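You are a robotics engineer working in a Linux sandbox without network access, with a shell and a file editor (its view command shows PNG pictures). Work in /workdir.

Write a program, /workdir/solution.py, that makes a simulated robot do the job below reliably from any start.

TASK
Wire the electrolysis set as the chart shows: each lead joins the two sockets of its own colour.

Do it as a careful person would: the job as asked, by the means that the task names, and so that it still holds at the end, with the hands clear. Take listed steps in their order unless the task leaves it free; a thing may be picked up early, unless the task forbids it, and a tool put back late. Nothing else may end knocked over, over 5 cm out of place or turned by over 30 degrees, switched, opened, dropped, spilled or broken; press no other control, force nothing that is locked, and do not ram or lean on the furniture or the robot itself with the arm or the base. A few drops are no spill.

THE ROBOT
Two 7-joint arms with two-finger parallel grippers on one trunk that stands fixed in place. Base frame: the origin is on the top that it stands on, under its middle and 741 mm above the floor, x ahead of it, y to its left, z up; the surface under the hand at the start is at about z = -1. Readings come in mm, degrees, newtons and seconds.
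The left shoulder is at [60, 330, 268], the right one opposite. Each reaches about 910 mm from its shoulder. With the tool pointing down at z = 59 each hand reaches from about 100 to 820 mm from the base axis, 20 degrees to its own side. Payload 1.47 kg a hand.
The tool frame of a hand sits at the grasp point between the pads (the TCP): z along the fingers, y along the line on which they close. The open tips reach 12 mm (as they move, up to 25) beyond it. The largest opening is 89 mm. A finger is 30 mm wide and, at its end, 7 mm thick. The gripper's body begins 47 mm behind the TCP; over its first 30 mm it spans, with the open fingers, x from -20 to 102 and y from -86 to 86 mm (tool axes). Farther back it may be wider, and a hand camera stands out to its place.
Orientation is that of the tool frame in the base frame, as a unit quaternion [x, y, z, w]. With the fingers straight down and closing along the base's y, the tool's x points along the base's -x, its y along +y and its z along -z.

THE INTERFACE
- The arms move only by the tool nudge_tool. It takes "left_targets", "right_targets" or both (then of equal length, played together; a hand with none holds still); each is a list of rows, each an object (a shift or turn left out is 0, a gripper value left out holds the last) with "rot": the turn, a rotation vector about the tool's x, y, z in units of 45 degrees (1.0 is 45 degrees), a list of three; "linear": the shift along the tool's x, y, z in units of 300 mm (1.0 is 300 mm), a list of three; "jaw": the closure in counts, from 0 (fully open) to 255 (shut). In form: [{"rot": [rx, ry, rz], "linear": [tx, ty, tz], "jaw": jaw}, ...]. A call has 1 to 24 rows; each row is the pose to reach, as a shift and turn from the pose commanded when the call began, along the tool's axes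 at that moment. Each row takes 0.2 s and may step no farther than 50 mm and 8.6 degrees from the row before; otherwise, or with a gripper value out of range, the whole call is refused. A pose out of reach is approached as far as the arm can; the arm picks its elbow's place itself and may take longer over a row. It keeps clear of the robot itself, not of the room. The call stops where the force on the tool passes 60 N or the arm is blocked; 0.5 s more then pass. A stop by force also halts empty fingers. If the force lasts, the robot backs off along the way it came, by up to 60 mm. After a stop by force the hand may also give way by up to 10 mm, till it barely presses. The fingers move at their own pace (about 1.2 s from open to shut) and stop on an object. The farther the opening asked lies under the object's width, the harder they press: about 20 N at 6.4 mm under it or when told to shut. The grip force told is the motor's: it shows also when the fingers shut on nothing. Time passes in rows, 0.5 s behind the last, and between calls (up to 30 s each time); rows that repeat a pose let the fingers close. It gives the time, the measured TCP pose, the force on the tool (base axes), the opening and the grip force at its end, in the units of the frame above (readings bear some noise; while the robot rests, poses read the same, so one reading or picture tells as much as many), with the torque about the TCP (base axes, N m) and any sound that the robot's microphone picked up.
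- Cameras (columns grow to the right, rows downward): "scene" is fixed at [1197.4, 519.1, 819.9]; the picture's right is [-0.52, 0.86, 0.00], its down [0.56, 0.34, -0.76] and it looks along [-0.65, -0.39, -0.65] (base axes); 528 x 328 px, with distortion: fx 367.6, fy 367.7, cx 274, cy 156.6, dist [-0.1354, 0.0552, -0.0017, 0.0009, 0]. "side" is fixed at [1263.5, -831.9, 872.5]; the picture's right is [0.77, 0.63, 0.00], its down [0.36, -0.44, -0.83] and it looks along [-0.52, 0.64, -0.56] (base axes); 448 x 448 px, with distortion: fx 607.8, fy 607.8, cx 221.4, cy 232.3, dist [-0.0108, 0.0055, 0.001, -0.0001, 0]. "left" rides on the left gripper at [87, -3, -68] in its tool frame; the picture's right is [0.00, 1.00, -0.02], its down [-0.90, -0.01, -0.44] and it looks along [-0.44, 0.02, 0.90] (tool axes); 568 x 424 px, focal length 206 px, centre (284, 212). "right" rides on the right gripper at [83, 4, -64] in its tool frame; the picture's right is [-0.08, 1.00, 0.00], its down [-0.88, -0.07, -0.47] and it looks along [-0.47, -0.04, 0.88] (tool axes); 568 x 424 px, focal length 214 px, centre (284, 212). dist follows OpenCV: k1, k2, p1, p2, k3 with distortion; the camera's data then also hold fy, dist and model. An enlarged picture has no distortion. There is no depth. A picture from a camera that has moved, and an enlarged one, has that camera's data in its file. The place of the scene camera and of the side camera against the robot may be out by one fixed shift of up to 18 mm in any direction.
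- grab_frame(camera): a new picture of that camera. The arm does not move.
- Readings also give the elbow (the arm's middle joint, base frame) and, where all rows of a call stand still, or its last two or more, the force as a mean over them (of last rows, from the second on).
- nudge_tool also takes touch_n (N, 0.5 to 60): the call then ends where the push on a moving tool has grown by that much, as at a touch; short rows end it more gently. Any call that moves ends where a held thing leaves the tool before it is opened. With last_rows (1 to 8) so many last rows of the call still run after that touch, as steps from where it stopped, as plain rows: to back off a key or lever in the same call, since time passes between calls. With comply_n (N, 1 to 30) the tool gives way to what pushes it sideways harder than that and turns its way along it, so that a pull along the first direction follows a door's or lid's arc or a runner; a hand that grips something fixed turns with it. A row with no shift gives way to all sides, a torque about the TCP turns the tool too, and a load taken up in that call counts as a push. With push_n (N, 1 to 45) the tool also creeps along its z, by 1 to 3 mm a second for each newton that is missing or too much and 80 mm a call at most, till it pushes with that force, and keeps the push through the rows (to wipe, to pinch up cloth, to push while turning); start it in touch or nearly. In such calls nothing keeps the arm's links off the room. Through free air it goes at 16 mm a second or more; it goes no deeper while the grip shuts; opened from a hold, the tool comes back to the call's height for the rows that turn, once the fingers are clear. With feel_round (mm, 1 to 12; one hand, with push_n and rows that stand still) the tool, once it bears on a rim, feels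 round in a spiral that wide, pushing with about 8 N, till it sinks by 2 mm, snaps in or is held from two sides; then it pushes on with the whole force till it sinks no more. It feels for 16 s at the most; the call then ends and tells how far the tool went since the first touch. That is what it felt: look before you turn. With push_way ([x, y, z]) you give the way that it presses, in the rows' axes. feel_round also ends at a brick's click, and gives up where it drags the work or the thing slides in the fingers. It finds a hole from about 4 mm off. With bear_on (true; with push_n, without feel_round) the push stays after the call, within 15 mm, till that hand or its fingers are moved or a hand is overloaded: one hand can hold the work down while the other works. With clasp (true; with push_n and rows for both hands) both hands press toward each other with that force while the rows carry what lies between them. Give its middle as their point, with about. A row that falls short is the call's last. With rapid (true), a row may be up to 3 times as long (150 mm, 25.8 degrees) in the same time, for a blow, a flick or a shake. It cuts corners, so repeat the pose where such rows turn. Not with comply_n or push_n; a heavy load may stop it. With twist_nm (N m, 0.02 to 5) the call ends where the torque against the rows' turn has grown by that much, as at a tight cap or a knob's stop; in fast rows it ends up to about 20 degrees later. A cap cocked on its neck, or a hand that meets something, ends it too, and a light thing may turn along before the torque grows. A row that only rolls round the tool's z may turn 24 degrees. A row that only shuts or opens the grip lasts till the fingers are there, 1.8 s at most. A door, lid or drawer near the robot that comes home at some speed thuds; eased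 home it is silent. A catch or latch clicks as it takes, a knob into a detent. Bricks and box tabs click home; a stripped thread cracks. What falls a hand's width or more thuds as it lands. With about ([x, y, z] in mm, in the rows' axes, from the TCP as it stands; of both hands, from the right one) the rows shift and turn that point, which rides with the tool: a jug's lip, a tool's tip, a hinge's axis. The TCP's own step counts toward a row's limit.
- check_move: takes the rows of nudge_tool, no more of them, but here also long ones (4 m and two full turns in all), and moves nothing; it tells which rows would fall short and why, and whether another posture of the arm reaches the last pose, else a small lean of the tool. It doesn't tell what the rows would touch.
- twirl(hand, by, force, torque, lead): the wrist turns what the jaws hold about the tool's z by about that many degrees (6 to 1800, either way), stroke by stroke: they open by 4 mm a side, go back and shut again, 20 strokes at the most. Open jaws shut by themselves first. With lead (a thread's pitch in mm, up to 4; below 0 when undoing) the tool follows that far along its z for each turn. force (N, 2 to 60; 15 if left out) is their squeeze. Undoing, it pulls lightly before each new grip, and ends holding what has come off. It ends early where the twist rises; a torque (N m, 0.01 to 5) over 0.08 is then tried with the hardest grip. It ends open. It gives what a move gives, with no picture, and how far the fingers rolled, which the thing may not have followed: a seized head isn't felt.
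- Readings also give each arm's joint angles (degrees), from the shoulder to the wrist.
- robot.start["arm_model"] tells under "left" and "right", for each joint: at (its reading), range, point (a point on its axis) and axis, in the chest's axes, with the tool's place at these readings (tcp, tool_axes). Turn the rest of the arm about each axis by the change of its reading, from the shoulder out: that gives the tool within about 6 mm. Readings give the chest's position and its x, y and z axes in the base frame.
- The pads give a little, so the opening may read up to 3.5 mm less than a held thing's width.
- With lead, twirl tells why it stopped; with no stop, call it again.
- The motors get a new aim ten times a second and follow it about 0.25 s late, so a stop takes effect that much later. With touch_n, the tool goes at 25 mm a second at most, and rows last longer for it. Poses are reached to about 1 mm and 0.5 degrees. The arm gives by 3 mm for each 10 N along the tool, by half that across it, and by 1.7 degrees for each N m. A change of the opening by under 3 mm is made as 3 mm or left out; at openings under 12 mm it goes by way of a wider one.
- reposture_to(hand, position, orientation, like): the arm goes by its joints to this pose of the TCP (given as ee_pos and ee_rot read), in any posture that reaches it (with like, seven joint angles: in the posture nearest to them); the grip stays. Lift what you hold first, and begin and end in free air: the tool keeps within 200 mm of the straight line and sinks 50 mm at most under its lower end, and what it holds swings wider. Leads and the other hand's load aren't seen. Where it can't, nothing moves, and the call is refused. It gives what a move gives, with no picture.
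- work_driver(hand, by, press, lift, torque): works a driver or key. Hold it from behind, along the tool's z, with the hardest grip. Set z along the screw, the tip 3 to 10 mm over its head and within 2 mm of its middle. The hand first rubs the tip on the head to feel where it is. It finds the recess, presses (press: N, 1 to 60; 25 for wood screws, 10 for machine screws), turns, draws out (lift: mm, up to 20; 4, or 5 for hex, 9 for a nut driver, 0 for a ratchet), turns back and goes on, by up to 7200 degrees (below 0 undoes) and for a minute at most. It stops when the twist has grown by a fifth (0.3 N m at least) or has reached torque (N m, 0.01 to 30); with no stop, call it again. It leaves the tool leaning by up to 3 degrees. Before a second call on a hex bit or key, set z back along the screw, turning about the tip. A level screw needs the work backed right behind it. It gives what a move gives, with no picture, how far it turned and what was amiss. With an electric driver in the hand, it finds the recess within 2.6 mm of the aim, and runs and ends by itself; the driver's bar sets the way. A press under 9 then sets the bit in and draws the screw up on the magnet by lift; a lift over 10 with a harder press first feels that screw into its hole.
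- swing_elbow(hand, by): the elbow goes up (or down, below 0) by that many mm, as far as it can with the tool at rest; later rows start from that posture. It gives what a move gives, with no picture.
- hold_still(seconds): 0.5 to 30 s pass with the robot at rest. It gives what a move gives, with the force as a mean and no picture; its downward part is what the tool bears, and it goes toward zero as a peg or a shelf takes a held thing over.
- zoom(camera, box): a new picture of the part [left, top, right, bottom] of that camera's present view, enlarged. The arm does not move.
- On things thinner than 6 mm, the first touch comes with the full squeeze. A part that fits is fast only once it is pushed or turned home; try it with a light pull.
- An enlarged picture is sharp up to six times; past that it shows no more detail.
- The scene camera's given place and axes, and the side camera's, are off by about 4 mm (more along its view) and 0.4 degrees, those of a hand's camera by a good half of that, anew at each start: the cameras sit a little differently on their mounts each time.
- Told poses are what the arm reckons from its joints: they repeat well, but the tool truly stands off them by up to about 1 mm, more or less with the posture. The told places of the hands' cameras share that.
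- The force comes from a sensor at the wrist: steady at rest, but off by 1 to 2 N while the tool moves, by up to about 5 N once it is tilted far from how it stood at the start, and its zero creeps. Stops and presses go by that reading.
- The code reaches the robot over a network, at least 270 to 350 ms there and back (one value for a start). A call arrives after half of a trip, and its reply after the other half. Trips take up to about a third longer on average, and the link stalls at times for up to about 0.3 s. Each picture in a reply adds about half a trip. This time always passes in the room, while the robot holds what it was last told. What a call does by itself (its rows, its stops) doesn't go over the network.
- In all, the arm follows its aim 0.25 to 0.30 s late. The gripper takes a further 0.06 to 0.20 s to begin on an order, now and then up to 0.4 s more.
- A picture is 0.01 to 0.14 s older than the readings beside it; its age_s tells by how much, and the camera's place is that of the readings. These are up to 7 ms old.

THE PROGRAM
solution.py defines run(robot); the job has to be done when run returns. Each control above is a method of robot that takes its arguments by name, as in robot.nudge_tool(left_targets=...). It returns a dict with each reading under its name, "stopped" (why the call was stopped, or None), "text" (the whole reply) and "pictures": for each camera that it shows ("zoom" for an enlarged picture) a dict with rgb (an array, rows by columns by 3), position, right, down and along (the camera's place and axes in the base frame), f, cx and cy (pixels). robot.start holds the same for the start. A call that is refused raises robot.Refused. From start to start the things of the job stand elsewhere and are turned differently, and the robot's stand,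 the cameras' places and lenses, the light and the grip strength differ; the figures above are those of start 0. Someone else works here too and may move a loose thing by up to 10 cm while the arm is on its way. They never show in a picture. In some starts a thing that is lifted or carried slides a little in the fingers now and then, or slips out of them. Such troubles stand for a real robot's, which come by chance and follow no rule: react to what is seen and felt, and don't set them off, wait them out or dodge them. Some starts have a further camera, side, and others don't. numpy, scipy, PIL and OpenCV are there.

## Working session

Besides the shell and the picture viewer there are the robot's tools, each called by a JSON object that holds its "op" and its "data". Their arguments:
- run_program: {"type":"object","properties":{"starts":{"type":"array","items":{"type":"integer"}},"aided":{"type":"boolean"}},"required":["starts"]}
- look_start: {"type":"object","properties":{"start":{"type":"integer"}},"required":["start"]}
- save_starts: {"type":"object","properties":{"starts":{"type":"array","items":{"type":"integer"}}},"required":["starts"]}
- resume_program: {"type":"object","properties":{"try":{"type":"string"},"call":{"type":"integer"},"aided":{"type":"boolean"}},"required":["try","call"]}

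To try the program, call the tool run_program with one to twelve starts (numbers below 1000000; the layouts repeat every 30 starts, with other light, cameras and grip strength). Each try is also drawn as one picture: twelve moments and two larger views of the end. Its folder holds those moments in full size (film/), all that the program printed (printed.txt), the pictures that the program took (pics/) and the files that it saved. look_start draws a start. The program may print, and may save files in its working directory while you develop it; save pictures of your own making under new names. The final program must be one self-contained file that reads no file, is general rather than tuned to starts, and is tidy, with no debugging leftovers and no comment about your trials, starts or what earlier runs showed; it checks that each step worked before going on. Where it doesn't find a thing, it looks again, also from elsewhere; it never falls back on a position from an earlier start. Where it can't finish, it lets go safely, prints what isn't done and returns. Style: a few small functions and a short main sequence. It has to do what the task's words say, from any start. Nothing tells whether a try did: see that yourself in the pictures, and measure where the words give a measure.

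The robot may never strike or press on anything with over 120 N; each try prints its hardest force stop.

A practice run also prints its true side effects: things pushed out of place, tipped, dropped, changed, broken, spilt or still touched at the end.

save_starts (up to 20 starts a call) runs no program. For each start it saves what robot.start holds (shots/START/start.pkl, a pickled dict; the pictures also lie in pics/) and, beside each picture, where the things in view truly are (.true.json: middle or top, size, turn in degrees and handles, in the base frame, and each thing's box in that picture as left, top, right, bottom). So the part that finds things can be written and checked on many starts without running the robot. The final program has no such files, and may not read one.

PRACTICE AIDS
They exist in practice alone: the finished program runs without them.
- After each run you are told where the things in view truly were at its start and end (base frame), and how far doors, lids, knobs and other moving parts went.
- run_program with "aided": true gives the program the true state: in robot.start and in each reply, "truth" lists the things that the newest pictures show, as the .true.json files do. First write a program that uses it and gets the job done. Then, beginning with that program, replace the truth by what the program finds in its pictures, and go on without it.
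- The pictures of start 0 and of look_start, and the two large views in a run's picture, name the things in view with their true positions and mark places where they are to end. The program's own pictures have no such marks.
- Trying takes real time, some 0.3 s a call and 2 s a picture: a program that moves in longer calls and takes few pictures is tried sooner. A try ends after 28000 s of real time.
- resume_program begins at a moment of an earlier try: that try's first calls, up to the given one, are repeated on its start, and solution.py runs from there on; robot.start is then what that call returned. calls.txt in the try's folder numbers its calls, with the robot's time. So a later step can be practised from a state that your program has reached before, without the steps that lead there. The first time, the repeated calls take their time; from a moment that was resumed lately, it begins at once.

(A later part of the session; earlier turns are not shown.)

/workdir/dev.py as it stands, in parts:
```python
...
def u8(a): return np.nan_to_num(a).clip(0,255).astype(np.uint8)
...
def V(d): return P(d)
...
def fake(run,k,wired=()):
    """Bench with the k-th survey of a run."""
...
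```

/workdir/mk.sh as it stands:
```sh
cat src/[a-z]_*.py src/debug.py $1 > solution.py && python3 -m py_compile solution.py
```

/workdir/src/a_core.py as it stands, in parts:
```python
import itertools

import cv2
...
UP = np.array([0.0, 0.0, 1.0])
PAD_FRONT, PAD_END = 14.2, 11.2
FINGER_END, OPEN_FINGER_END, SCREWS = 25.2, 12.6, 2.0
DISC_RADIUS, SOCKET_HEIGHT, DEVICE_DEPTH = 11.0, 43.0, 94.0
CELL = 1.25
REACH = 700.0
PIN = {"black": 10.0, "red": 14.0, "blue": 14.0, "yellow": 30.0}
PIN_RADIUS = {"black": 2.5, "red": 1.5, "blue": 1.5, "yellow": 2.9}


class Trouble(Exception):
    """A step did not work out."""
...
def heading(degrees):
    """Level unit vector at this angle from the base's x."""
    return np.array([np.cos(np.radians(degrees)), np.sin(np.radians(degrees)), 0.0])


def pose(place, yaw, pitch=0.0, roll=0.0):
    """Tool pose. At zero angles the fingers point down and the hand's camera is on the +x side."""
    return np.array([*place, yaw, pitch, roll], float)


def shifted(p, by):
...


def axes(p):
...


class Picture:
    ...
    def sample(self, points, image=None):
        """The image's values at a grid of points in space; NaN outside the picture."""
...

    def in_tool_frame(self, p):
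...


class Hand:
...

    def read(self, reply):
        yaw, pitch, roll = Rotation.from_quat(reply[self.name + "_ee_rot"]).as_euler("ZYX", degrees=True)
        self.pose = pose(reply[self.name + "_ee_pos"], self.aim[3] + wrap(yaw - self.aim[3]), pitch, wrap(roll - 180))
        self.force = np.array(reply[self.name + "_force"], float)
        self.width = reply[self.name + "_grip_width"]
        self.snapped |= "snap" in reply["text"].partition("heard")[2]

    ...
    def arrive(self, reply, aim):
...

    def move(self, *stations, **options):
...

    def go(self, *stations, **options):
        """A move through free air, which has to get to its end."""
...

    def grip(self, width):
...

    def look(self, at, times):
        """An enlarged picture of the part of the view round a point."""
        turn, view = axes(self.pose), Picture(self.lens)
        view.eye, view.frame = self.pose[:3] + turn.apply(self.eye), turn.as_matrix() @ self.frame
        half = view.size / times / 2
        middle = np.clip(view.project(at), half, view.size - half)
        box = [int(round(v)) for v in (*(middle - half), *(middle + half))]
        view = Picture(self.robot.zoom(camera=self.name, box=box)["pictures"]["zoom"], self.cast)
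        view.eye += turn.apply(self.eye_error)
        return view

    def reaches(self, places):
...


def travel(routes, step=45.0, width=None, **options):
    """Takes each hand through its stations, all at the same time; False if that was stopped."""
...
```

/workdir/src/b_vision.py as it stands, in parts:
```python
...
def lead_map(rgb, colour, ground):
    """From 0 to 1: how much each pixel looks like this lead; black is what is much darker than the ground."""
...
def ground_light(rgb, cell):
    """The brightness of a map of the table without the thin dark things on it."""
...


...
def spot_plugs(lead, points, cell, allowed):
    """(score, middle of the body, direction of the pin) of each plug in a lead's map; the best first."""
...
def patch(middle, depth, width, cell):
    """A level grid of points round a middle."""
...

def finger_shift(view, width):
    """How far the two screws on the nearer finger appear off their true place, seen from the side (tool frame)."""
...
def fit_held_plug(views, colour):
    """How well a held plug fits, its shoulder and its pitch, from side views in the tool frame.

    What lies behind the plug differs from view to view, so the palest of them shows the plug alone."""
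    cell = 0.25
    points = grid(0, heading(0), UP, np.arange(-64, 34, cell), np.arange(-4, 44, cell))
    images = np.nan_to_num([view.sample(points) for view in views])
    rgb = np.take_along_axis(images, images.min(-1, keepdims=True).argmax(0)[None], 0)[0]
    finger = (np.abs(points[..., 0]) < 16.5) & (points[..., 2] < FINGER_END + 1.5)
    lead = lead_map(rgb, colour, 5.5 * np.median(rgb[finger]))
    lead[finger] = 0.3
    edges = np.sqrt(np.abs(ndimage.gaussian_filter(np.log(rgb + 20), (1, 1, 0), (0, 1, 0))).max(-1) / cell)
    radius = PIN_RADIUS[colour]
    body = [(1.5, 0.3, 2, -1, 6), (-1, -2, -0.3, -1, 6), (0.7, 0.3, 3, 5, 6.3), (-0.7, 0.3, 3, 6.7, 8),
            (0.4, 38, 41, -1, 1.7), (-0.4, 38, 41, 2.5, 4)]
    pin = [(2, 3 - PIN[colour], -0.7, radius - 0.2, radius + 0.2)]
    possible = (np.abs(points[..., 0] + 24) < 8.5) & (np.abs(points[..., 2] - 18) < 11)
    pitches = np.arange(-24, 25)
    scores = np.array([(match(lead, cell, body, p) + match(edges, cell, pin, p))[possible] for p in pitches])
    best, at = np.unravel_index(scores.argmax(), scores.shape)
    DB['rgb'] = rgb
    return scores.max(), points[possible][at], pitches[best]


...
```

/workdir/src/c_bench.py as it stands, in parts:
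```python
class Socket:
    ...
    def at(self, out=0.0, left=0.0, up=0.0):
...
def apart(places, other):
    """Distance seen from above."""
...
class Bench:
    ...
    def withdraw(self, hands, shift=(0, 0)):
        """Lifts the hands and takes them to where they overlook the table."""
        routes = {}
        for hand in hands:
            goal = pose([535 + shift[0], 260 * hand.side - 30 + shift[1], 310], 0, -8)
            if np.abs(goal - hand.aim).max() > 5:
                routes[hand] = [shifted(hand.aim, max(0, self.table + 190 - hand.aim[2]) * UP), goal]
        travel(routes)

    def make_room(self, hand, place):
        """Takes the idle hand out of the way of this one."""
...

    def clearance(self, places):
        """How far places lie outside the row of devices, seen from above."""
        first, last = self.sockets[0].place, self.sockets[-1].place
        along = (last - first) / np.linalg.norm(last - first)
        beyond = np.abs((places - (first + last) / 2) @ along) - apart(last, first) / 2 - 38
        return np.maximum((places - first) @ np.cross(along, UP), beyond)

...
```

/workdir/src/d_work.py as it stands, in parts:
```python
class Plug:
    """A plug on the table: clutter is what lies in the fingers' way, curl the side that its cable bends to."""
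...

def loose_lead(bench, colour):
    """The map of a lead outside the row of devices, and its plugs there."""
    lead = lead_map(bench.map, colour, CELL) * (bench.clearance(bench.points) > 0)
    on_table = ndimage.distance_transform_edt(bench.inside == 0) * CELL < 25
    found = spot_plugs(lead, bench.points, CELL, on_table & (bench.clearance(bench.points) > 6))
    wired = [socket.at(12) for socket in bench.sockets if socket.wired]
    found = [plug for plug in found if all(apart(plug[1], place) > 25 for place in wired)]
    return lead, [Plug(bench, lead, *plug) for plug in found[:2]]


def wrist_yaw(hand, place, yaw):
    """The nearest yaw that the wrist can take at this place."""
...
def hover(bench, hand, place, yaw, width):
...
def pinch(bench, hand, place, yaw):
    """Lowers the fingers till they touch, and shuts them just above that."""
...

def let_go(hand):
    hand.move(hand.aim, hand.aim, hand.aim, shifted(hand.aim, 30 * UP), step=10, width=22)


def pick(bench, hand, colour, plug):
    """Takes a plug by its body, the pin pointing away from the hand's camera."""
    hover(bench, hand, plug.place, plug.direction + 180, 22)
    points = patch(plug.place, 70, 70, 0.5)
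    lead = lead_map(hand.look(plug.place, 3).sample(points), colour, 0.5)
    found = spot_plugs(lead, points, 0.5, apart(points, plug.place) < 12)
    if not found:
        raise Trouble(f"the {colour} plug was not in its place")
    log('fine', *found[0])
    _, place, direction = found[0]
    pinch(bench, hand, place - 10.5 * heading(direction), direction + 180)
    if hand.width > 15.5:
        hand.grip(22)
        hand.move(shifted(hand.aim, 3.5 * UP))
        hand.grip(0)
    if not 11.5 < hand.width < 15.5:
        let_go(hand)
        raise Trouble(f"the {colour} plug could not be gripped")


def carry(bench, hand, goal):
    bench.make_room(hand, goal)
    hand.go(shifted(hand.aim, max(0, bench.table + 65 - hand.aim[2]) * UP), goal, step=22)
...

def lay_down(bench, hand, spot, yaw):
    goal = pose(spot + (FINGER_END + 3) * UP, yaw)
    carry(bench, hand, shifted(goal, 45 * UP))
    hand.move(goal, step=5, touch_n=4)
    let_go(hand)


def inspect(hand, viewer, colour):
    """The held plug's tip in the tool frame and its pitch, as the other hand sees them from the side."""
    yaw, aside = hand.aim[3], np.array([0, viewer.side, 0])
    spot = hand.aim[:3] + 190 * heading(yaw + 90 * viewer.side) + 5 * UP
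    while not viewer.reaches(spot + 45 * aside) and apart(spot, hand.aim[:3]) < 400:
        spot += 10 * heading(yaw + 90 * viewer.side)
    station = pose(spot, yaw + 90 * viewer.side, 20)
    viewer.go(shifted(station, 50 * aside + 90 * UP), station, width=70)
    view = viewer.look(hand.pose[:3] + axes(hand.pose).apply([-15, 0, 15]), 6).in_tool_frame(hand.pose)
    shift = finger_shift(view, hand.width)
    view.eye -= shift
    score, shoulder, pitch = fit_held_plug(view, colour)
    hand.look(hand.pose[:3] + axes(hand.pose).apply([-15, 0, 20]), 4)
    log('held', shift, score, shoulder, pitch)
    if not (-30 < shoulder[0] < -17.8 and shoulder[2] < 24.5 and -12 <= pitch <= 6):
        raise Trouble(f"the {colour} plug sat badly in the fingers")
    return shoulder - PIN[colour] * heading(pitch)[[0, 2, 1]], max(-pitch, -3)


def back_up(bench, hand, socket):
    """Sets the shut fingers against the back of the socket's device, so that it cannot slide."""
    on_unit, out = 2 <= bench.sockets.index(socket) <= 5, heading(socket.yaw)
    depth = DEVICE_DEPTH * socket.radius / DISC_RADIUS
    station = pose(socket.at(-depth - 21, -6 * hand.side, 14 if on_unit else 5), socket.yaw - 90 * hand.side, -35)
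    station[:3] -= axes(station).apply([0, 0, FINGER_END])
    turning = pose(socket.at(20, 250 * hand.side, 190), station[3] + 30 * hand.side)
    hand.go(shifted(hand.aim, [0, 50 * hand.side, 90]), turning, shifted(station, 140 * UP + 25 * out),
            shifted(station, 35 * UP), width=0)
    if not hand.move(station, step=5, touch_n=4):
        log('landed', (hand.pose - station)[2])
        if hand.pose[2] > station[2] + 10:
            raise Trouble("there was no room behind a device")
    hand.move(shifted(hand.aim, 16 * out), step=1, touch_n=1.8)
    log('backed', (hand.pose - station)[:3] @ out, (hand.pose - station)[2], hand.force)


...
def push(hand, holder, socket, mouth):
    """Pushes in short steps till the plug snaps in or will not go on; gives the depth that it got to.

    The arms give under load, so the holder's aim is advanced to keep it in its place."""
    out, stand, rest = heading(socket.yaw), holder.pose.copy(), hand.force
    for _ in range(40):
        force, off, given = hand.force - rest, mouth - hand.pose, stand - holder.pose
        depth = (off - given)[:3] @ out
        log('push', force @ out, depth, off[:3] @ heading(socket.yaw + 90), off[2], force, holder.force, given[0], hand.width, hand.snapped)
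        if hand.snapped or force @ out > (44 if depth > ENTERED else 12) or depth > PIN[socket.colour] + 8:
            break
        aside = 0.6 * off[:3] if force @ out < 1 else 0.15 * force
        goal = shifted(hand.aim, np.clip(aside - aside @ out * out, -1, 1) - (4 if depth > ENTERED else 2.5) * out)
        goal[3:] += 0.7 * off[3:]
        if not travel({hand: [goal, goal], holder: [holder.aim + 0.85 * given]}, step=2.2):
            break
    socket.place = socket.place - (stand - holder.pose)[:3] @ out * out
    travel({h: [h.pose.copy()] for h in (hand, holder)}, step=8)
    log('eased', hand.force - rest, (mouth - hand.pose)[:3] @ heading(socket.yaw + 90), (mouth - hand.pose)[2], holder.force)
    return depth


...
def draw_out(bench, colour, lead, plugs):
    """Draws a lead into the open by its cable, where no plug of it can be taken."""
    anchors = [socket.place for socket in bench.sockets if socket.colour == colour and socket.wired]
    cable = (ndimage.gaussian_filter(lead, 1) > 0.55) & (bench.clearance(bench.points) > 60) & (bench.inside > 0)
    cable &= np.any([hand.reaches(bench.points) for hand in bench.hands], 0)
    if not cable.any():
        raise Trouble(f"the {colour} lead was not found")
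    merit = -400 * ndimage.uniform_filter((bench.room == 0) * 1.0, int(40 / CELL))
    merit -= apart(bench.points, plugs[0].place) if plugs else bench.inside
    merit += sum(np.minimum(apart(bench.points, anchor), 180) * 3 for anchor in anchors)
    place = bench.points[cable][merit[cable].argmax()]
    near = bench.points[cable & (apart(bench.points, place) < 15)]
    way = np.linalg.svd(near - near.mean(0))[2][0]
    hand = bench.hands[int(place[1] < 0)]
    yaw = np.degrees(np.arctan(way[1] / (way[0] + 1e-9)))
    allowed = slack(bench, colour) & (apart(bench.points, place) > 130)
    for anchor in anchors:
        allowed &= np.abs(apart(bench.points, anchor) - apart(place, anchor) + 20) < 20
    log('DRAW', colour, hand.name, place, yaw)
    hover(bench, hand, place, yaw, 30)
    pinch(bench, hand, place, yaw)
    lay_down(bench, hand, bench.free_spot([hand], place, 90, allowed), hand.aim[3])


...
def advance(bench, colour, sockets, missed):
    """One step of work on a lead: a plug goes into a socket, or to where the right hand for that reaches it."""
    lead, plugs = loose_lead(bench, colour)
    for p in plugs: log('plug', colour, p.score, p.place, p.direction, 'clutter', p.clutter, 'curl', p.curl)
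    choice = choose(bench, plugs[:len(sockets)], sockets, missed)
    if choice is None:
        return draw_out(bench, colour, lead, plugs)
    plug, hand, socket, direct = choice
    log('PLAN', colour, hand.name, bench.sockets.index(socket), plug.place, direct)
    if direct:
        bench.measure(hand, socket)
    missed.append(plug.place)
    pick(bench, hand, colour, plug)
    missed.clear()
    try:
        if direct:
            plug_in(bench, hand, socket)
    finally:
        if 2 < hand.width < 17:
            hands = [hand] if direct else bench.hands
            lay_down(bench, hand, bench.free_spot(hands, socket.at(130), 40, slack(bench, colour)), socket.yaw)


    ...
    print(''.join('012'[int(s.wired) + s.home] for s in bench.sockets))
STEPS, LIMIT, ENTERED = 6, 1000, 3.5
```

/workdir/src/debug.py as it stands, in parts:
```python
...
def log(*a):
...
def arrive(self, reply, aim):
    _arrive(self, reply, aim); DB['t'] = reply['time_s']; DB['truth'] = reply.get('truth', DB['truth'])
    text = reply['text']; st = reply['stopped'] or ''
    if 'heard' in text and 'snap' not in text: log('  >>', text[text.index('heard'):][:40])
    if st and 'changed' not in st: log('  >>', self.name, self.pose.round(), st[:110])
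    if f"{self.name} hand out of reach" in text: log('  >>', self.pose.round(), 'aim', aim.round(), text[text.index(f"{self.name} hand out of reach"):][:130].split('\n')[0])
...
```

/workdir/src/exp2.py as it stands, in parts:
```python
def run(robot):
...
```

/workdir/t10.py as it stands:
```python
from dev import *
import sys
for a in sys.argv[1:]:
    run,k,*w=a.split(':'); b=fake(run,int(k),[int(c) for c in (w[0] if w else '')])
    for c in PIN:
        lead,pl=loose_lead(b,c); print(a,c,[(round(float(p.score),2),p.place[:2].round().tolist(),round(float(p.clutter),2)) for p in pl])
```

```bash
cd /workdir && python3 - <<'E'
def sub(f,pairs):
    s=open(f).read()
    for a,b in pairs:
        assert s.count(a)==1,(f,a)
        s=s.replace(a,b)
    open(f,'w').write(s)
open('ed.py','w').write('''def sub(f,pairs):
    s=open(f).read()
    for a,b in pairs:
        assert s.count(a)==1,(f,s.count(a),a)
        s=s.replace(a,b)
    open(f,'w').write(s)
def fn(f,name,new):
    """replace a top-level function"""
    import re
    s=open(f).read(); m=re.search(r'^(def|class) '+name+r'\\b.*?(?=^(def|class) |\\Z)',s,re.S|re.M); assert m,name
    open(f,'w').write(s[:m.start()]+(new.strip('\\n')+'\\n\\n\\n' if new else '')+s[m.end():])
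''')
from ed import *
sub('src/a_core.py',[('25.2, 12.6, 2.0','25.2, 12.6, 2.6'),
('REACH = 700.0\n','REACH = 700.0\nPOSTURE = [10, -7, 0, 112, 0, 66, 10]\nENTERED = 3.5\nSTEPS = 10\nLIMIT = 1100\n'),
('''        self.width = reply[self.name + "_grip_width"]
''','''        self.width, self.joints = reply[self.name + "_grip_width"], reply[self.name + "_joint angles"]
'''),
('''    def look(self, at, times):''','''    def straighten(self):
        """Undoes the twist that the upper arm gathers from move to move; the tool stays in its place."""
        if abs(self.joints[2]) > 14:
            goal = {"position": self.aim[:3].tolist(), "orientation": axes(self.aim).as_quat().tolist()}
            with contextlib.suppress(self.robot.Refused):
                self.arrive(self.robot.reposture_to(hand=self.name, like=POSTURE, **goal), self.aim)

    def look(self, at, times):'''),
('import itertools\n','import contextlib\nimport itertools\n')])
sub('src/b_vision.py',[('FINGER_END + 1.5)','FINGER_END + 2)'),
('''    edges = np.sqrt(np.abs(ndimage.gaussian_filter(np.log(rgb + 20), (1, 1, 0), (0, 1, 0))).max(-1) / cell)
''','''    slope = np.abs(ndimage.gaussian_filter(np.log(rgb + 20), (1, 1, 0), (0, 1, 0))).max(-1) / cell
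    edges = slope / (slope + 0.3)
''')])
sub('src/c_bench.py',[('''        travel(routes)
''','''        if travel(routes):
            for hand in routes:
                hand.straighten()
'''),
('def clearance(self, places):','def clearance(self, places, ends=38):'),('/ 2 - 38','/ 2 - ends')])
W='src/d_work.py'
fn(W,'loose_lead','''
def loose_lead(bench, colour):
    """The map of a lead outside the row of devices, and its plugs there."""
    lead = lead_map(bench.map, colour, ground_light(bench.map, CELL))
    clearance = bench.clearance(bench.points, 85 if colour == "black" else 38)
    on_table = ndimage.distance_transform_edt(bench.inside == 0) * CELL < 25
    found = spot_plugs(lead * (clearance > 0), bench.points, CELL, on_table & (clearance > 6))
    wired = [socket.at(12) for socket in bench.sockets if socket.wired]
    found = [plug for plug in found if all(apart(plug[1], place) > 25 for place in wired)]
    return lead * (clearance > 0), [Plug(bench, lead * (clearance > 0), *plug) for plug in found[:3]]
''')
fn(W,'let_go','''
def let_go(hand, width):
    hand.grip(width)
    hand.move(shifted(hand.aim, 30 * UP), step=10)
''')
fn(W,'pick','''
def pick(bench, hand, colour, plug):
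    """Takes a plug by its body, the pin pointing away from the hand's camera."""
    hover(bench, hand, plug.place, plug.direction + 180, 22)
    points = patch(plug.place, 70, 70, 0.5)
    rgb = hand.look(plug.place, 3).sample(points)
    found = spot_plugs(lead_map(rgb, colour, ground_light(rgb, 0.5)), points, 0.5, apart(points, plug.place) < 12)
    if not found:
        raise Trouble(f"the {colour} plug was not in its place")
    log('fine', *found[0])
    _, place, direction = found[0]
    for _ in range(2):
        pinch(bench, hand, place - 10.5 * heading(direction), direction + 180)
        if hand.width > 15.5:
            hand.grip(22)
            hand.move(shifted(hand.aim, 3.5 * UP))
            hand.grip(0)
        if 11.5 < hand.width < 15.5:
            return
        let_go(hand, 34)
    raise Trouble(f"the {colour} plug could not be gripped")
''')
fn(W,'carry','''
def carry(bench, hand, goal, **options):
    bench.make_room(hand, goal)
    hand.go(shifted(hand.aim, max(0, bench.table + 65 - hand.aim[2]) * UP), goal, step=22, **options)
    if hand.width < 1:
        raise Trouble("a lead slipped out of the fingers")
''')
fn(W,'lay_down','''
def lay_down(bench, hand, spot, yaw, **options):
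    """Sets down what the hand holds, at this spot or as far toward it as it gets."""
    try:
        carry(bench, hand, pose(spot + 70 * UP, yaw), **options)
    finally:
        hand.move(pose([*hand.aim[:2], bench.table + FINGER_END + 3], hand.aim[3]), step=5, touch_n=4)
        let_go(hand, 89 if bench.clearance(hand.aim[:3]) > 80 else 34)
''')
fn(W,'inspect','''
def inspect(hand, viewer, colour):
    """The held plug's tip in the tool frame and its pitch, as the other hand sees them from the side."""
    rest, aside = hand.aim.copy(), np.array([0, viewer.side, 0])
    spot = rest[:3] + 190 * heading(rest[3] + 90 * viewer.side) + 10 * UP
    while not viewer.reaches(spot + 45 * aside) and apart(spot, rest[:3]) < 400:
        spot += 10 * heading(rest[3] + 90 * viewer.side)
    station = pose(spot, rest[3] + 90 * viewer.side, 20)
    viewer.go(shifted(station, 50 * aside + 90 * UP), station, width=70)
    views = []
    for lift in (0, 12, 24):
        if lift:
            hand.move(shifted(rest, lift * (UP + 0.4 * heading(rest[3]))))
        views.append(viewer.look(hand.pose[:3] + axes(hand.pose).apply([-15, 0, 15]), 6).in_tool_frame(hand.pose))
        views[-1].eye -= finger_shift(views[-1], hand.width)
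    score, shoulder, pitch = fit_held_plug(views, colour)
    log('held', score, shoulder, pitch)
    if not (score > 2.4 and -30 < shoulder[0] < -17.8 and shoulder[2] < 26 and -14 <= pitch <= 6):
        raise Trouble(f"the {colour} plug sat badly in the fingers")
    return shoulder - PIN[colour] * heading(pitch)[[0, 2, 1]], max(-pitch, -3)
''')
sub(W,[('''    hand.move(shifted(hand.aim, 16 * out), step=1, touch_n=1.8)
''','''    if hand.move(shifted(hand.aim, 16 * out), step=1, touch_n=1.8): log('NOTE no touch')
'''),
('''        if not travel({hand: [goal, goal], holder: [holder.aim + 0.85 * given]}, step=2.2):
            break
    socket.place = socket.place - (stand - holder.pose)[:3] @ out * out
    travel({h: [h.pose.copy()] for h in (hand, holder)}, step=8)
''','''        counter = {holder: [holder.aim + 0.85 * given]} if force @ out < 26 else {}
        if not travel({hand: [goal, goal], **counter}, step=2.2):
            break
        holder.read(hand.reply)
    back = (stand - holder.pose)[:3] @ out * out
    travel({h: [shifted(h.pose, back)] for h in (hand, holder)}, step=6)
'''),
('''    return depth
''','''    if depth > ENTERED and force @ out < 2 and not hand.snapped:
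        raise Trouble(f"a {socket.colour} socket was not in its place")
    return depth
'''),
('''        let_go(hand)
    finally:''','''        let_go(hand, 22)
    finally:'''),
('plugs[:len(sockets)]','plugs'),
('''    cable &= np.any([hand.reaches''','''    parts = ndimage.label(cable)[0]
    sizes = np.bincount(parts.ravel(), cable.ravel())
    cable &= (sizes[parts] > 0.3 * sizes.max()) & np.any([hand.reaches'''),
('''    merit = -400 * ndimage.uniform_filter((bench.room == 0) * 1.0, int(40 / CELL))
''','''    others = (bench.room == 0) & (ndimage.maximum_filter(lead, 5) < 0.5)
    merit = -ndimage.uniform_filter(400.0 * (bench.room == 0) + 4000 * others, int(40 / CELL))
'''),
('''place, 90, allowed), hand.aim[3])''','''place, 90, allowed), hand.aim[3], touch_n=3)'''),
('STEPS, LIMIT, ENTERED = 6, 1000, 3.5\n',''),
])
sub('src/a_core.py',[('''    def read(self, reply):
''','''    def read(self, reply):
        self.reply = reply
''')])
sub('src/debug.py',[("if st and 'changed' not in st:","if st and ('changed' not in st or self.pose[2] > 52 and 1 < self.width < 20 and self.pose[0] > 520):")])
E
sh mk.sh; python3 t10.py 015_start1:3:2 015_start0:3 | grep black; python3 t8.py 015_start3 015_start4 3:90 4:68 3:64 4:102 3:83
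```

```text
015_start1:3:2 black [(0.64, [576.0, -111.0], 0.11)]
015_start0:3 black [(0.87, [515.0, 174.0], 0.0), (0.84, [568.0, -12.0], 0.0)]
1.0s
```

{"op": "run_program", "data": {"starts": [2,8,13,17], "aided": true}}

```text
start 2: the program ran to its end; ended at 838 s after 456 calls; force stops 0; side effects: none; picture: runs/017_start2/film.png
truly, at the start (base frame, mm): red lead middle [601.0, 329.0, 1.0]; red plug middle [653.0, 218.0, 2.0], turned 14.0 degrees; red plug middle [628.0, 252.0, 2.0], turned 35.0 degrees; yellow lead middle [696.0, -119.0, -2.0]; yellow plug middle [717.0, -205.0, 2.0], turned 173.0 degrees; yellow plug middle [692.0, -251.0, 2.0], turned -27.0 degrees; blue lead middle [569.0, -152.0, 2.0]; blue plug middle [647.0, -237.0, 1.0], turned -153.0 degrees; blue plug middle [563.0, -260.0, 2.0], turned 49.0 degrees; black lead middle [558.0, 412.0, -2.0]; black plug middle [610.0, 322.0, 2.0], turned -2.0 degrees; black plug middle [518.0, 299.0, 2.0], turned -14.0 degrees; foot switch middle [473.0, -166.0, 37.0], turned 97.0 degrees; battery block middle [460.0, -61.0, 36.0], turned 97.0 degrees; electrolysis unit middle [439.0, 102.0, 47.0], turned 97.0 degrees; hand electrode middle [418.0, 265.0, 42.0], turned 97.0 degrees
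truly, at the end (base frame, mm): red lead middle [551.0, 276.0, 23.0]; red plug middle [485.0, 143.0, 38.0], turned 92.0 degrees; red plug middle [465.0, 379.0, 38.0], turned 97.0 degrees; yellow lead middle [559.0, -16.0, 36.0]; yellow plug middle [525.0, -158.0, 38.0], turned 100.0 degrees; yellow plug middle [485.0, 95.0, 38.0], turned -82.0 degrees; blue lead middle [566.0, 246.0, 19.0]; blue plug middle [476.0, 273.0, 38.0], turned 98.0 degrees; blue plug middle [477.0, 189.0, 38.0], turned -87.0 degrees; black lead middle [594.0, 5.0, 19.0]; black plug middle [502.0, 49.0, 37.0], turned -93.0 degrees; black plug middle [520.0, -56.0, 37.0], turned 108.0 degrees; hand electrode middle [417.0, 266.0, 42.0], turned 97.0 degrees; foot switch middle [474.0, -166.0, 37.0], turned 99.0 degrees; electrolysis unit middle [430.0, 110.0, 47.0], turned 99.0 degrees; needle dock middle [405.0, 371.0, 65.0], turned 98.0 degrees
truly, parts that move: teal mailer left inner wall turns from 90 (shut) to 0 (open) degrees: 0 at the start, 0 to 0 on the way, 0 at the end; teal mailer left front ear turns from 90 (shut) to 0 (open) degrees: -0 at the start, -0 to -0 on the way, -0 at the end
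22222222

start 8: the program ran to its end; ended at 649 s after 371 calls; force stops 1, the hardest at 64 N; side effects: epil board was pushed out of place; picture: runs/017_start8/film.png
truly, at the start (base frame, mm): red lead middle [715.0, 179.0, -6.0]; red plug middle [673.0, 83.0, -2.0], turned 152.0 degrees; red plug middle [640.0, 106.0, -2.0], turned -36.0 degrees; yellow lead middle [650.0, -305.0, -5.0]; yellow plug middle [673.0, -433.0, -2.0], turned -73.0 degrees; yellow plug middle [595.0, -397.0, -2.0], turned -20.0 degrees; blue lead middle [486.0, -334.0, -5.0]; blue plug middle [549.0, -420.0, -2.0], turned -155.0 degrees; blue plug middle [512.0, -438.0, -2.0], turned -147.0 degrees; black lead middle [665.0, 256.0, -5.0]; black plug middle [624.0, 167.0, -2.0], turned 159.0 degrees; black plug middle [596.0, 176.0, -2.0], turned -137.0 degrees; battery block middle [419.0, -167.0, 34.0], turned 82.0 degrees; foot switch middle [405.0, -269.0, 35.0], turned 83.0 degrees; electrolysis unit middle [440.0, -11.0, 44.0], turned 83.0 degrees; electrolysis board middle [446.0, -12.0, -3.0], turned 83.0 degrees
truly, at the end (base frame, mm): red lead middle [585.0, 373.0, 14.0]; red plug middle [550.0, 234.0, 35.0], turned 115.0 degrees; red plug middle [468.0, 455.0, 33.0], turned -76.0 degrees; yellow lead middle [650.0, -305.0, -5.0]; yellow plug middle [673.0, -433.0, -2.0], turned -73.0 degrees; yellow plug middle [595.0, -397.0, -2.0], turned -20.0 degrees; blue lead middle [684.0, -30.0, -7.0]; blue plug middle [747.0, -31.0, -81.0], turned 172.0 degrees; blue plug middle [628.0, 23.0, 10.0], turned 60.0 degrees; black lead middle [681.0, 147.0, 10.0]; black plug middle [609.0, 66.0, 36.0], turned 102.0 degrees; black plug middle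 [584.0, 150.0, 35.0], turned -85.0 degrees; electrolysis unit middle [504.0, 192.0, 44.0], turned 111.0 degrees; hand electrode middle [451.0, 341.0, 38.0], turned 110.0 degrees; electrolysis board middle [510.0, 195.0, -3.0], turned 110.0 degrees; battery block middle [553.0, 44.0, 34.0], turned 110.0 degrees
02202002

start 13: the program ran to its end; ended at 1227 s after 649 calls; force stops 1, the hardest at 65 N; side effects: epil dock tipped; epil red lead a was dropped, not set down; picture: runs/017_start13/film.png
truly, at the start (base frame, mm): red lead middle [613.0, 106.0, -5.0]; red plug middle [573.0, 32.0, -2.0], turned 27.0 degrees; red plug middle [586.0, 2.0, -3.0], turned -86.0 degrees; yellow lead middle [657.0, -425.0, -7.0]; yellow plug middle [676.0, -546.0, -3.0], turned -29.0 degrees; yellow plug middle [622.0, -527.0, -3.0], turned -14.0 degrees; blue lead middle [545.0, -434.0, -5.0]; blue plug middle [500.0, -534.0, -3.0], turned -24.0 degrees; blue plug middle [527.0, -523.0, -3.0], turned -20.0 degrees; black lead middle [586.0, 176.0, -6.0]; black plug middle [655.0, 93.0, -3.0], turned 148.0 degrees; black plug middle [608.0, 76.0, -3.0], turned 162.0 degrees; battery block middle [393.0, -246.0, 30.0], turned 88.0 degrees; foot switch middle [389.0, -348.0, 31.0], turned 88.0 degrees; electrolysis unit middle [400.0, -89.0, 41.0], turned 88.0 degrees; hand electrode middle [406.0, 68.0, 36.0], turned 88.0 degrees
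truly, at the end (base frame, mm): red lead middle [501.0, 9.0, 32.0]; red plug middle [539.0, 40.0, 6.0], turned 8.0 degrees; red plug middle [448.0, -63.0, 32.0], turned -86.0 degrees; yellow lead middle [569.0, -247.0, 6.0]; yellow plug middle [619.0, -175.0, -3.0], turned 46.0 degrees; yellow plug middle [435.0, -348.0, 32.0], turned -92.0 degrees; blue lead middle [551.0, -20.0, 6.0]; blue plug middle [444.0, -18.0, 32.0], turned 129.0 degrees; blue plug middle [582.0, -125.0, -3.0], turned 15.0 degrees; black lead middle [479.0, -140.0, 26.0]; black plug middle [450.0, -244.0, 32.0], turned 96.0 degrees; black plug middle [458.0, -151.0, 31.0], turned 110.0 degrees; battery block middle [391.0, -245.0, 30.0], turned 89.0 degrees; needle dock middle [528.0, 61.0, 25.0], turned -92.0 degrees; foot switch middle [384.0, -347.0, 31.0], turned 89.0 degrees; hand electrode middle [403.0, 69.0, 36.0], turned 88.0 degrees
22202200

start 17: the program ran to its end; ended at 763 s after 421 calls; force stops 0; side effects: epil board was pushed out of place; picture: runs/017_start17/film.png
truly, at the start (base frame, mm): red lead middle [620.0, 229.0, -5.0]; red plug middle [687.0, 147.0, -2.0], turned -156.0 degrees; red plug middle [608.0, 111.0, -2.0], turned 8.0 degrees; yellow lead middle [783.0, -253.0, -11.0]; yellow plug middle [754.0, -353.0, 0.0], turned 159.0 degrees; yellow plug middle [710.0, -347.0, -2.0], turned 151.0 degrees; blue lead middle [567.0, -291.0, -5.0]; blue plug middle [624.0, -381.0, -2.0], turned -154.0 degrees; blue plug middle [587.0, -397.0, -2.0], turned -158.0 degrees; black lead middle [598.0, 347.0, -5.0]; black plug middle [666.0, 255.0, -2.0], turned -155.0 degrees; black plug middle [531.0, 239.0, -2.0], turned -26.0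 degrees; hand electrode middle [440.0, 154.0, 38.0], turned 99.0 degrees; needle dock middle [422.0, 261.0, 60.0], turned 99.0 degrees; electrolysis unit middle [467.0, -10.0, 44.0], turned 99.0 degrees; wiring chart middle [232.0, 1.0, 123.0], turned 84.0 degrees
truly, at the end (base frame, mm): red lead middle [474.0, 448.0, 18.0]; red plug middle [469.0, 301.0, 35.0], turned 120.0 degrees; red plug middle [345.0, 520.0, 34.0], turned -65.0 degrees; yellow lead middle [783.0, -253.0, -11.0]; yellow plug middle [754.0, -353.0, 0.0], turned 159.0 degrees; yellow plug middle [710.0, -347.0, -2.0], turned 151.0 degrees; blue lead middle [609.0, 20.0, 1.0]; blue plug middle [603.0, -62.0, 2.0], turned 78.0 degrees; blue plug middle [577.0, -18.0, 13.0], turned -49.0 degrees; black lead middle [620.0, 234.0, 16.0]; black plug middle [562.0, 136.0, 36.0], turned 140.0 degrees; black plug middle [515.0, 223.0, 36.0], turned -63.0 degrees; electrolysis unit middle [430.0, 253.0, 44.0], turned 119.0 degrees; battery block middle [509.0, 107.0, 35.0], turned 119.0 degrees; electrolysis board middle [435.0, 256.0, -2.0], turned 119.0 degrees; foot switch middle [542.0, 29.0, 35.0], turned 139.0 degrees
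truly, parts that move: teal mailer left front ear turns from 90 (shut) to 0 (open) degrees: -0 at the start, -0 to -0 on the way, -0 at the end
02202002
```

```bash
cd /workdir; python3 sm.py 017_start2; python3 sm.py -a 017_start8 017_start17 | cut -c1-260 | grep -v "not in its place" ; python3 sm.py -a 017_start13 | cut -c1-300 | head -16
```

```text
== 017_start2 14 steps
52 bla l2 (611,320) gap4 w14 held(-22,21.0,1) P(0mm,13N) e(-0.3,-0.2) P(1mm,14N) e(-1.2,0.7) hole(2.0,0.5,0.25) P(8mm,19N,S) e(-0.6,0.0)
156 bla r1 (365,-288) [T: the black plug was not in its place]
200 bla r1 (366,-338) [T: the black plug was not in its place]
617 yel r0 (694,-239) gap12 w0 gap14 w0 [T: the yellow plug could not be gripped]
== 017_start8 25 steps
52 bla l2 (622,166) relay gap0 w13
82 bla r1 (582,-91) gap0 w13 held(-23,20.2,-1) hole(0.4,-1.1,0.25) P(9mm,16N,S) e(-0.6,-0.7)
150 bla r2 (604,-34) gap1 w13 held(-22,20.5,1) P(9mm,17N,S) e(-0.1,-0.5)
222 red l7 (636,96) gap0 w13 held(-22,19.5,-1) P(13mm,16N,S) e(-0.7,0.6)
295 red l4 (662,72) gap0 w13 held(-21,19.5,-1) P(14mm,15N,S) e(-1.4,0.3)
364 blu r5 (512,-438) gap0 w13 [>> right [ 560. -138. 69. 40. 6. 0.] stopped in row 16 (right hand): the held thing left the tool; the command] [T: the right hand did not get to its place]
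392 blu r5 (551,-425) gap0 w13 [>> right [606. 16. 76. 7. 9. -0.] stopped in row 3 (right hand): the held thing left the tool; the commanded p] [T: the right hand did not get to its place]
424 blu r5 (579,-160) relay gap18 w0 gap20 w0 [T: the blue plug could not be gripped]
454 blu r5 (634,-192) relay gap0 w13 [T: the right hand did not get to its place]
== 017_start17 30 steps
53 bla l2 (664,255) relay gap5 w13
83 bla r1 (614,-45) gap0 w13 held(-22,19.2,1) P(10mm,4N,S) e(0.1,1.2)
149 bla r2 (609,59) gap13 w0 gap13 w0 [T: the black plug could not be gripped]
185 bla r2 (609,60) gap12 w0 gap12 w0 [T: the black plug could not be gripped]
224 DRAW bla l (624,24) gap0 w6 [>> left [602. 157. 58. -56. -0. -0.] stopped in row 9 (left hand): the force on the tool changed by as much as] [T: the left hand did not get to its place]
254 bla l2 (594,142) relay gap1 w13
304 bla r2 (600,-25) gap0 w13 held(-23,19.2,1) P(11mm,10N,S) e(0.7,-0.1)
371 red l7 (634,86) gap1 w13 held(-21,19.5,-1) P(14mm,9N,S) e(-0.7,-0.8)
444 red l4 (694,128) gap1 w13 held(-22,19.2,0) P(14mm,10N,S) e(-0.3,-1.0)
514 blu r5 (588,-396) relay gap0 w13 [>> right [629. 32. 54. 8. 0. -2.] stopped in row 3 (right hand): the force on the tool changed by as much as w] [T: the right hand did not get to its place]
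547 blu r5 (705,-38) relay gap0 w13 [T: the right hand did not get to its place]
== 017_start13 26 steps
53 bla r2 (610,74) gap4 w13 held(-21,23.0,1) hole(0.1,-1.2,0.25) P(9mm,12N,S) e(1.5,-0.7)
130 bla r1 (599,15) gap4 w13 held(-16,22.2,-11) [T: the black plug sat badly in the fingers]
182 bla r1 (645,64) gap0 w13 held(-20,19.2,0) P(9mm,11N,S) e(1.3,-0.4)
259 red r4 (509,-198) gap4 w13 held(-20,23.2,-2) P(12mm,11N,S) e(0.7,-0.5)
329 DRAW red r (502,-165) gap24 w0 [T: a lead slipped out of the fingers]
359 DRAW red r (609,-46) gap0 w2
390 red l7 (549,-122) [T: the red plug was not in its place]
407 red r7 (544,-225) relay gap0 w13
441 red l7 (525,4) gap0 w13 held(-22,19.5,-1) P(18mm,45N) e(-1.0,-1.5) P(23mm,21N) e(-1.6,-2.4) P(23mm,0N) e(-1.8,-3.1) [T: a red socket was not in its place]
554 red l7 (564,191) [>> left [518. 204. 107. -5. 18. -3.] stopped in row 7 (left hand): the force on the tool passed its limit at 6] [T: the left hand did not get to its place]
560 red l7 (564,186) gap26 w14 held(-16,19.8,-8) [T: the red plug sat badly in the fingers]
605 red l7 (565,188) gap0 w12 held(-16,20.5,-8) [T: the red plug sat badly in the fingers]
650 red l7 (619,95) gap0 w13 held(-22,19.8,0) [NOTE no touch] hole(-3.9,3.0,0.07) P(24mm,8N) e(-10.1,-11.2) [>> left [524. 180. 86. 4. 0. 0.] stopped in row 2 (left hand): the held thing left the tool; the commanded pos] P(22mm,0N) e(-8.8,-15.8) [T: a red socket was not in its place]
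737 blu r5 (499,-535) gap12 w0 gap13 w0 [T: the blue plug could not be gripped]
773 blu r5 (526,-525) gap11 w0 gap12 w0 [T: the blue plug could not be gripped]
```

```bash
cd /workdir && python3 - <<'E'
from dev import *
ims=[]
for r in ('8','17'):
    W=views('017_start'+r); ts=[round(d['t']) for d in W if d['tag']=='survey'][::2]; print(ts)
    b=fake('017_start'+r,1); ims.append(cv2.resize(u8(b.map[20:330,130:480])[...,::-1],None,fx=2,fy=2))
cv2.imwrite('v/g.jpg',np.hstack(ims))
E
```

```text
[12, 52, 82, 150, 222, 295, 364, 392, 424, 454, 490, 501, 510, 520, 531, 542, 552, 561, 571, 581, 590, 600, 610, 619, 630, 639, 648]
[13, 53, 83, 149, 185, 224, 254, 282, 304, 371, 444, 514, 547, 579, 588, 598, 608, 618, 628, 638, 647, 659, 668, 678, 689, 698, 711, 721, 731, 741, 752, 762]
```

View /workdir/v/g.jpg

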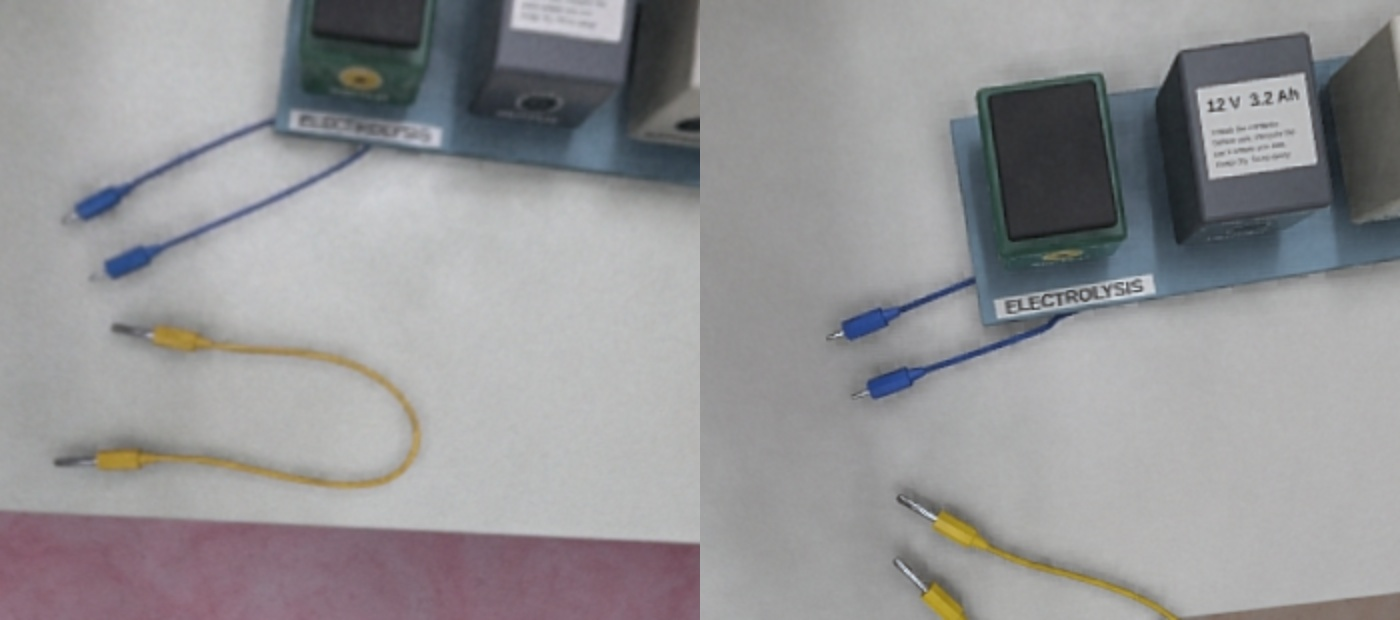

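```bash
cd /workdir && cat > mp.py <<'E'
# mp.py COLS run:t,t,...[:y0,y1]  survey maps at the given times
from dev import *
import sys
ims=[]
for a in sys.argv[2:]:
    run,sel,*ys=a.split(':'); W=[d for d in views(run) if d['tag']=='survey']; ts=np.array([d['t'] for d in W[::2]])
    y0,y1=map(int,ys[0].split(',')) if ys else (-600,480)
    pts=patch(np.array([610,(y0+y1)/2,2]),200,(y1-y0)/2,1.25)
    for t in sel.split(','):
        k=np.abs(ts-int(t)).argmin()
        m=[V(d).sample(pts) for d in W[2*k:2*k+2]]; m=[x/np.nanmedian(x)*170 for x in m]
        im=u8(np.where(np.isnan(m[1])|(np.isfinite(m[0])&(pts[...,1:2]>-30)),*m))[...,::-1].copy()
        cv2.putText(im,f"{run[9:]} t{ts[k]:.0f}",(5,310),0,1,(0,255,255),2); ims.append(im)
c=int(sys.argv[1])
while len(ims)%c: ims.append(0*ims[0])
im=np.vstack([np.hstack(ims[k:k+c]) for k in range(0,len(ims),c)]); f=min(1,1500/im.shape[1])
cv2.imwrite('v/g.jpg',cv2.resize(im,None,fx=f,fy=f,interpolation=cv2.INTER_AREA))
E
python3 mp.py 3 017_start13:53,130,182,259,329,359,390,441,554 017_start17:53,149 017_start2:617
```

```text
(no output)
```

View /workdir/v/g.jpg

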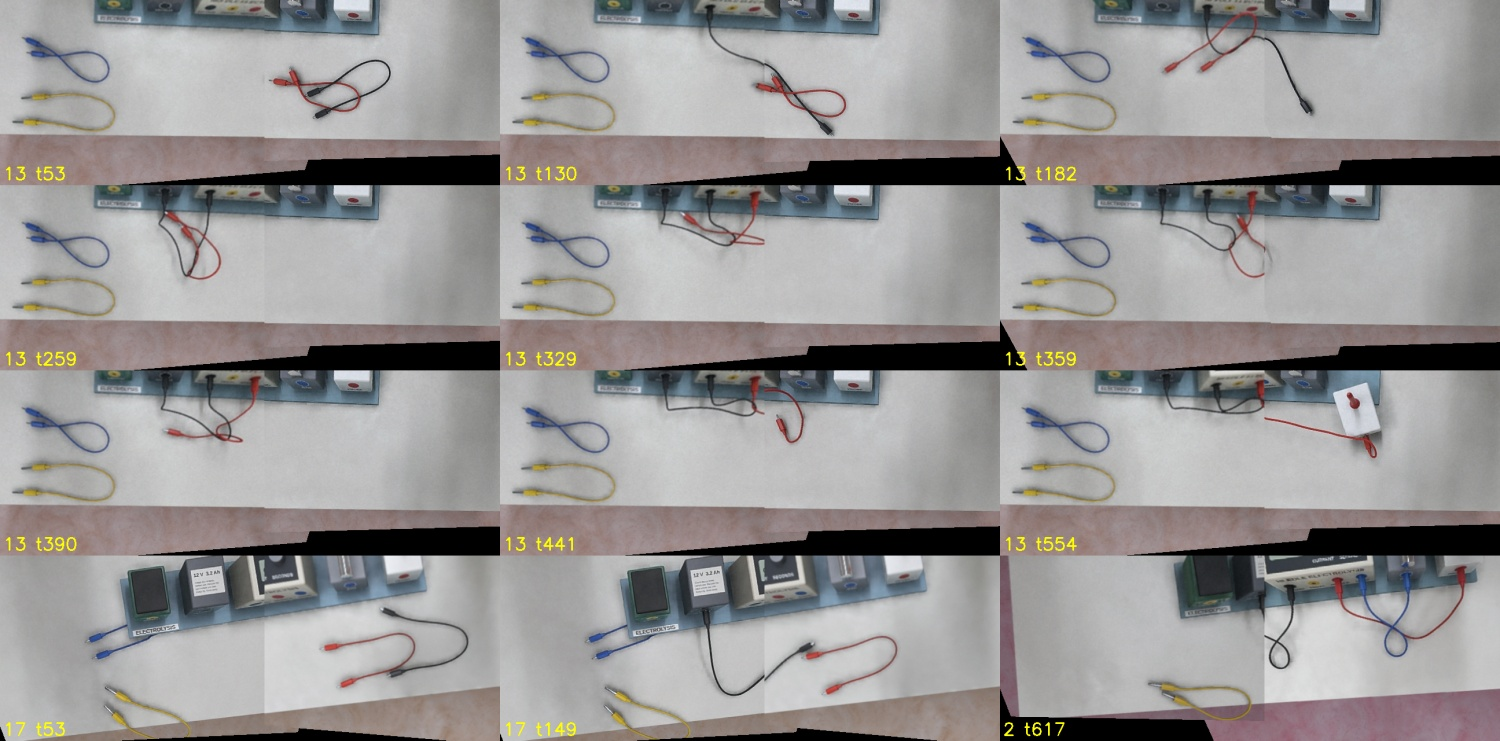

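```bash
cd /workdir && awk '$1>=490 && $1<=556' runs/017_start13/log.txt | grep -E "push|eased|hole|backed|>>" | tr -s ' ' | cut -c1-100 | head -34;  python3 sm.py -a 017_start13 | cut -c1-220 | tail -11; python3 - <<'E'
import numpy as np
np.set_printoptions(precision=0,suppress=True,linewidth=150)
for r,a,b in (('17',527,545),('8',382,392)):
    J=np.loadtxt(f'runs/017_start{r}/joints.txt'); J=J[(J[:,0]<0)&(J[:,1]>a)&(J[:,1]<b)]; print(J[:,[1,2,3,4,5,18,19,20,21]])
E
```

```text
 490 push 0.0 -2.92 0.28 0.77 [0. 0. 0.] [-0.5 0.3 -0.1] 0.0 12.7 False
 492 push 0.11 -0.91 0.17 -0.43 [ 0.1 -0.2 0.5] [ 0.2 -0.2 -0.3] 0.0 12.7 False
 493 push -0.38 1.73 -0.62 -0.23 [-0.4 -0.4 -0.2] [-0.1 -0.2 -0.2] 0.0 12.7 False
 495 push 1.14 3.7 0.06 -0.13 [ 1.1 -0.9 0.3] [ 0.2 -0.1 -0.1] 0.0 12.7 False
 496 push 3.44 6.41 -0.12 -0.43 [ 3.4 -0.9 0. ] [-0.1 -0.2 -0.1] 0.1 12.7 False
 498 push 6.41 8.71 -0.11 -0.43 [ 6.4 -0.4 -0.3] [-0.3 -0.2 -0.2] 0.2 12.7 False
 499 push 8.12 9.87 0.2 -0.23 [ 8.1 -0.7 -1.9] [-3.2 -1. 0.4] 1.7 12.7 False
 501 push 10.85 10.98 -0.29 -0.73 [10.8 -1.4 -4. ] [-6.3 -0.6 0.9] 3.1 12.7 False
 502 push 14.94 11.66 0.19 -1.33 [14.9 -1.2 -3.5] [-10.3 0.6 0.7] 4.3 12.7 False
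 504 push 18.66 12.88 -0.13 -1.93 [18.6 -1.8 -3.7] [-14.3 0.4 0.3] 5.0 12.7 False
 505 push 21.14 15.29 -0.42 -2.03 [21.1 -1.3 -3.3] [-19.3 -1.8 2.1] 5.1 12.7 False
 507 push 24.49 17.58 -0.12 -2.03 [24.5 -0.2 -4.6] [-24.4 -1.9 2.6] 5.1 12.7 False
 508 push 30.89 18.09 -0.5 -2.23 [30.9 -0.5 -5.8] [-29.6 -1.4 2.9] 5.1 12.7 False
 510 push 34.64 18.09 -0.63 -2.43 [34.6 -1.6 -6.5] [-30.5 -1.5 3.7] 6.7 12.7 False
 511 push 37.81 18.48 -0.54 -2.33 [37.8 -1. -6.9] [-33.3 -1.7 3.9] 8.4 12.7 False
 513 push 40.52 18.49 -0.74 -2.33 [40.5 -1.3 -7.9] [-35.7 -2.3 5.7] 10.7 12.7 False
 514 push 44.6 18.46 -0.47 -2.43 [44.6 -0.9 -7.5] [-38. -3.3 5.8] 12.3 12.7 False
 517 eased [-4.2 1. 2.2] -0.98 -1.53 [-5.2 -0.5 1. ]
 521 push 0.0 18.76 -1.26 -2.03 [0. 0. 0.] [-5.2 -0.5 1. ] 0.0 12.7 False
 523 push 8.82 19.45 -1.05 -2.33 [ 8.9 1.6 -0.8] [-4.7 -0.4 1. ] -0.5 12.7 False
 524 push 14.0 19.85 -0.9 -2.43 [14. -0.2 -0.5] [-6.1 -1. 0.8] 0.4 12.7 False
 526 push 17.24 19.62 -0.74 -4.03 [17.2 -1.4 -4.6] [-9.2 -2.1 2.2] 1.9 12.7 False
 527 push 19.51 20.71 -1.09 -3.23 [19.5 -0.6 -5.8] [-12.1 -1.4 1.8] 4.4 12.7 False
 529 push 21.49 23.03 -1.59 -3.03 [21.5 -0.2 -5.7] [-16.4 -1. 1.6] 4.3 12.7 False
 530 eased [-2. -0.8 1.1] -1.58 -2.43 [-4.5 -0.6 1.4]
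 535 push 0.0 23.18 -1.74 -3.13 [0. 0. 0.] [-4.5 -0.6 1.4] 0.0 12.7 False
 536 eased [0.2 0. 0. ] -1.75 -3.13 [-0.5 0.3 0.1]
810 blu r5 (494,-534) gap1 w13 held(-20,20.8,0) [T: the blue plug sat badly in the fingers]
869 blu l6 (579,-12) [T: a blue socket was not in its place]
881 blu r5 (575,-14) gap0 w13 held(-20,19.5,-1) P(13mm,13N,S) e(0.5,-0.2)
950 blu l6 (581,-126) [T: a blue socket was not in its place]
961 blu l6 (581,-128) [T: a blue socket was not in its place]
971 blu l6 (581,-126) [T: a blue socket was not in its place]
982 blu l6 (581,-126) [T: a blue socket was not in its place]
994 blu l6 (581,-128) [T: a blue socket was not in its place]
1005 yel r0 (619,-520) gap0 w13 held(-20,19.8,0) P(29mm,16N,S) e(0.4,0.0)
1086 yel r3 (670,-534) [T: a yellow socket was not in its place]
1097 yel r3 (671,-535) gap0 w13 held(-20,19.8,1) P(32mm,47N) e(4.3,-1.1) P(38mm,21N) e(6.3,-2.2) P(39mm,0N) e(6.3,-2.2) [T: a yellow socket was not in its place]
[[ 528.  582. -387.   17.  112.   -0.    0.    1.   13.]
 [ 534.  622.  -12.   55.   18.    6.  -16.   -8.   13.]
 [ 536.  628.   33.   56.    8.    8.  -15.   -7.   13.]
 [ 537.  629.   32.   54.    8.   -0.   -3.   -2.   13.]
 [ 539.  629.   34.   54.    8.    0.   -0.    1.   88.]
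 [ 541.  629.   33.   84.    8.   -0.    0.    0.   88.]
 [ 544.  537. -220.  309.    0.   -0.   -0.    1.   88.]]
[[ 383.  507. -429.   17.  116.    1.    0.   -0.   22.]
 [ 384.  508. -428.   18.  116.    1.    0.   -1.   13.]
 [ 389.  560. -138.   69.   40.    1.    1.   -1.    0.]]
```

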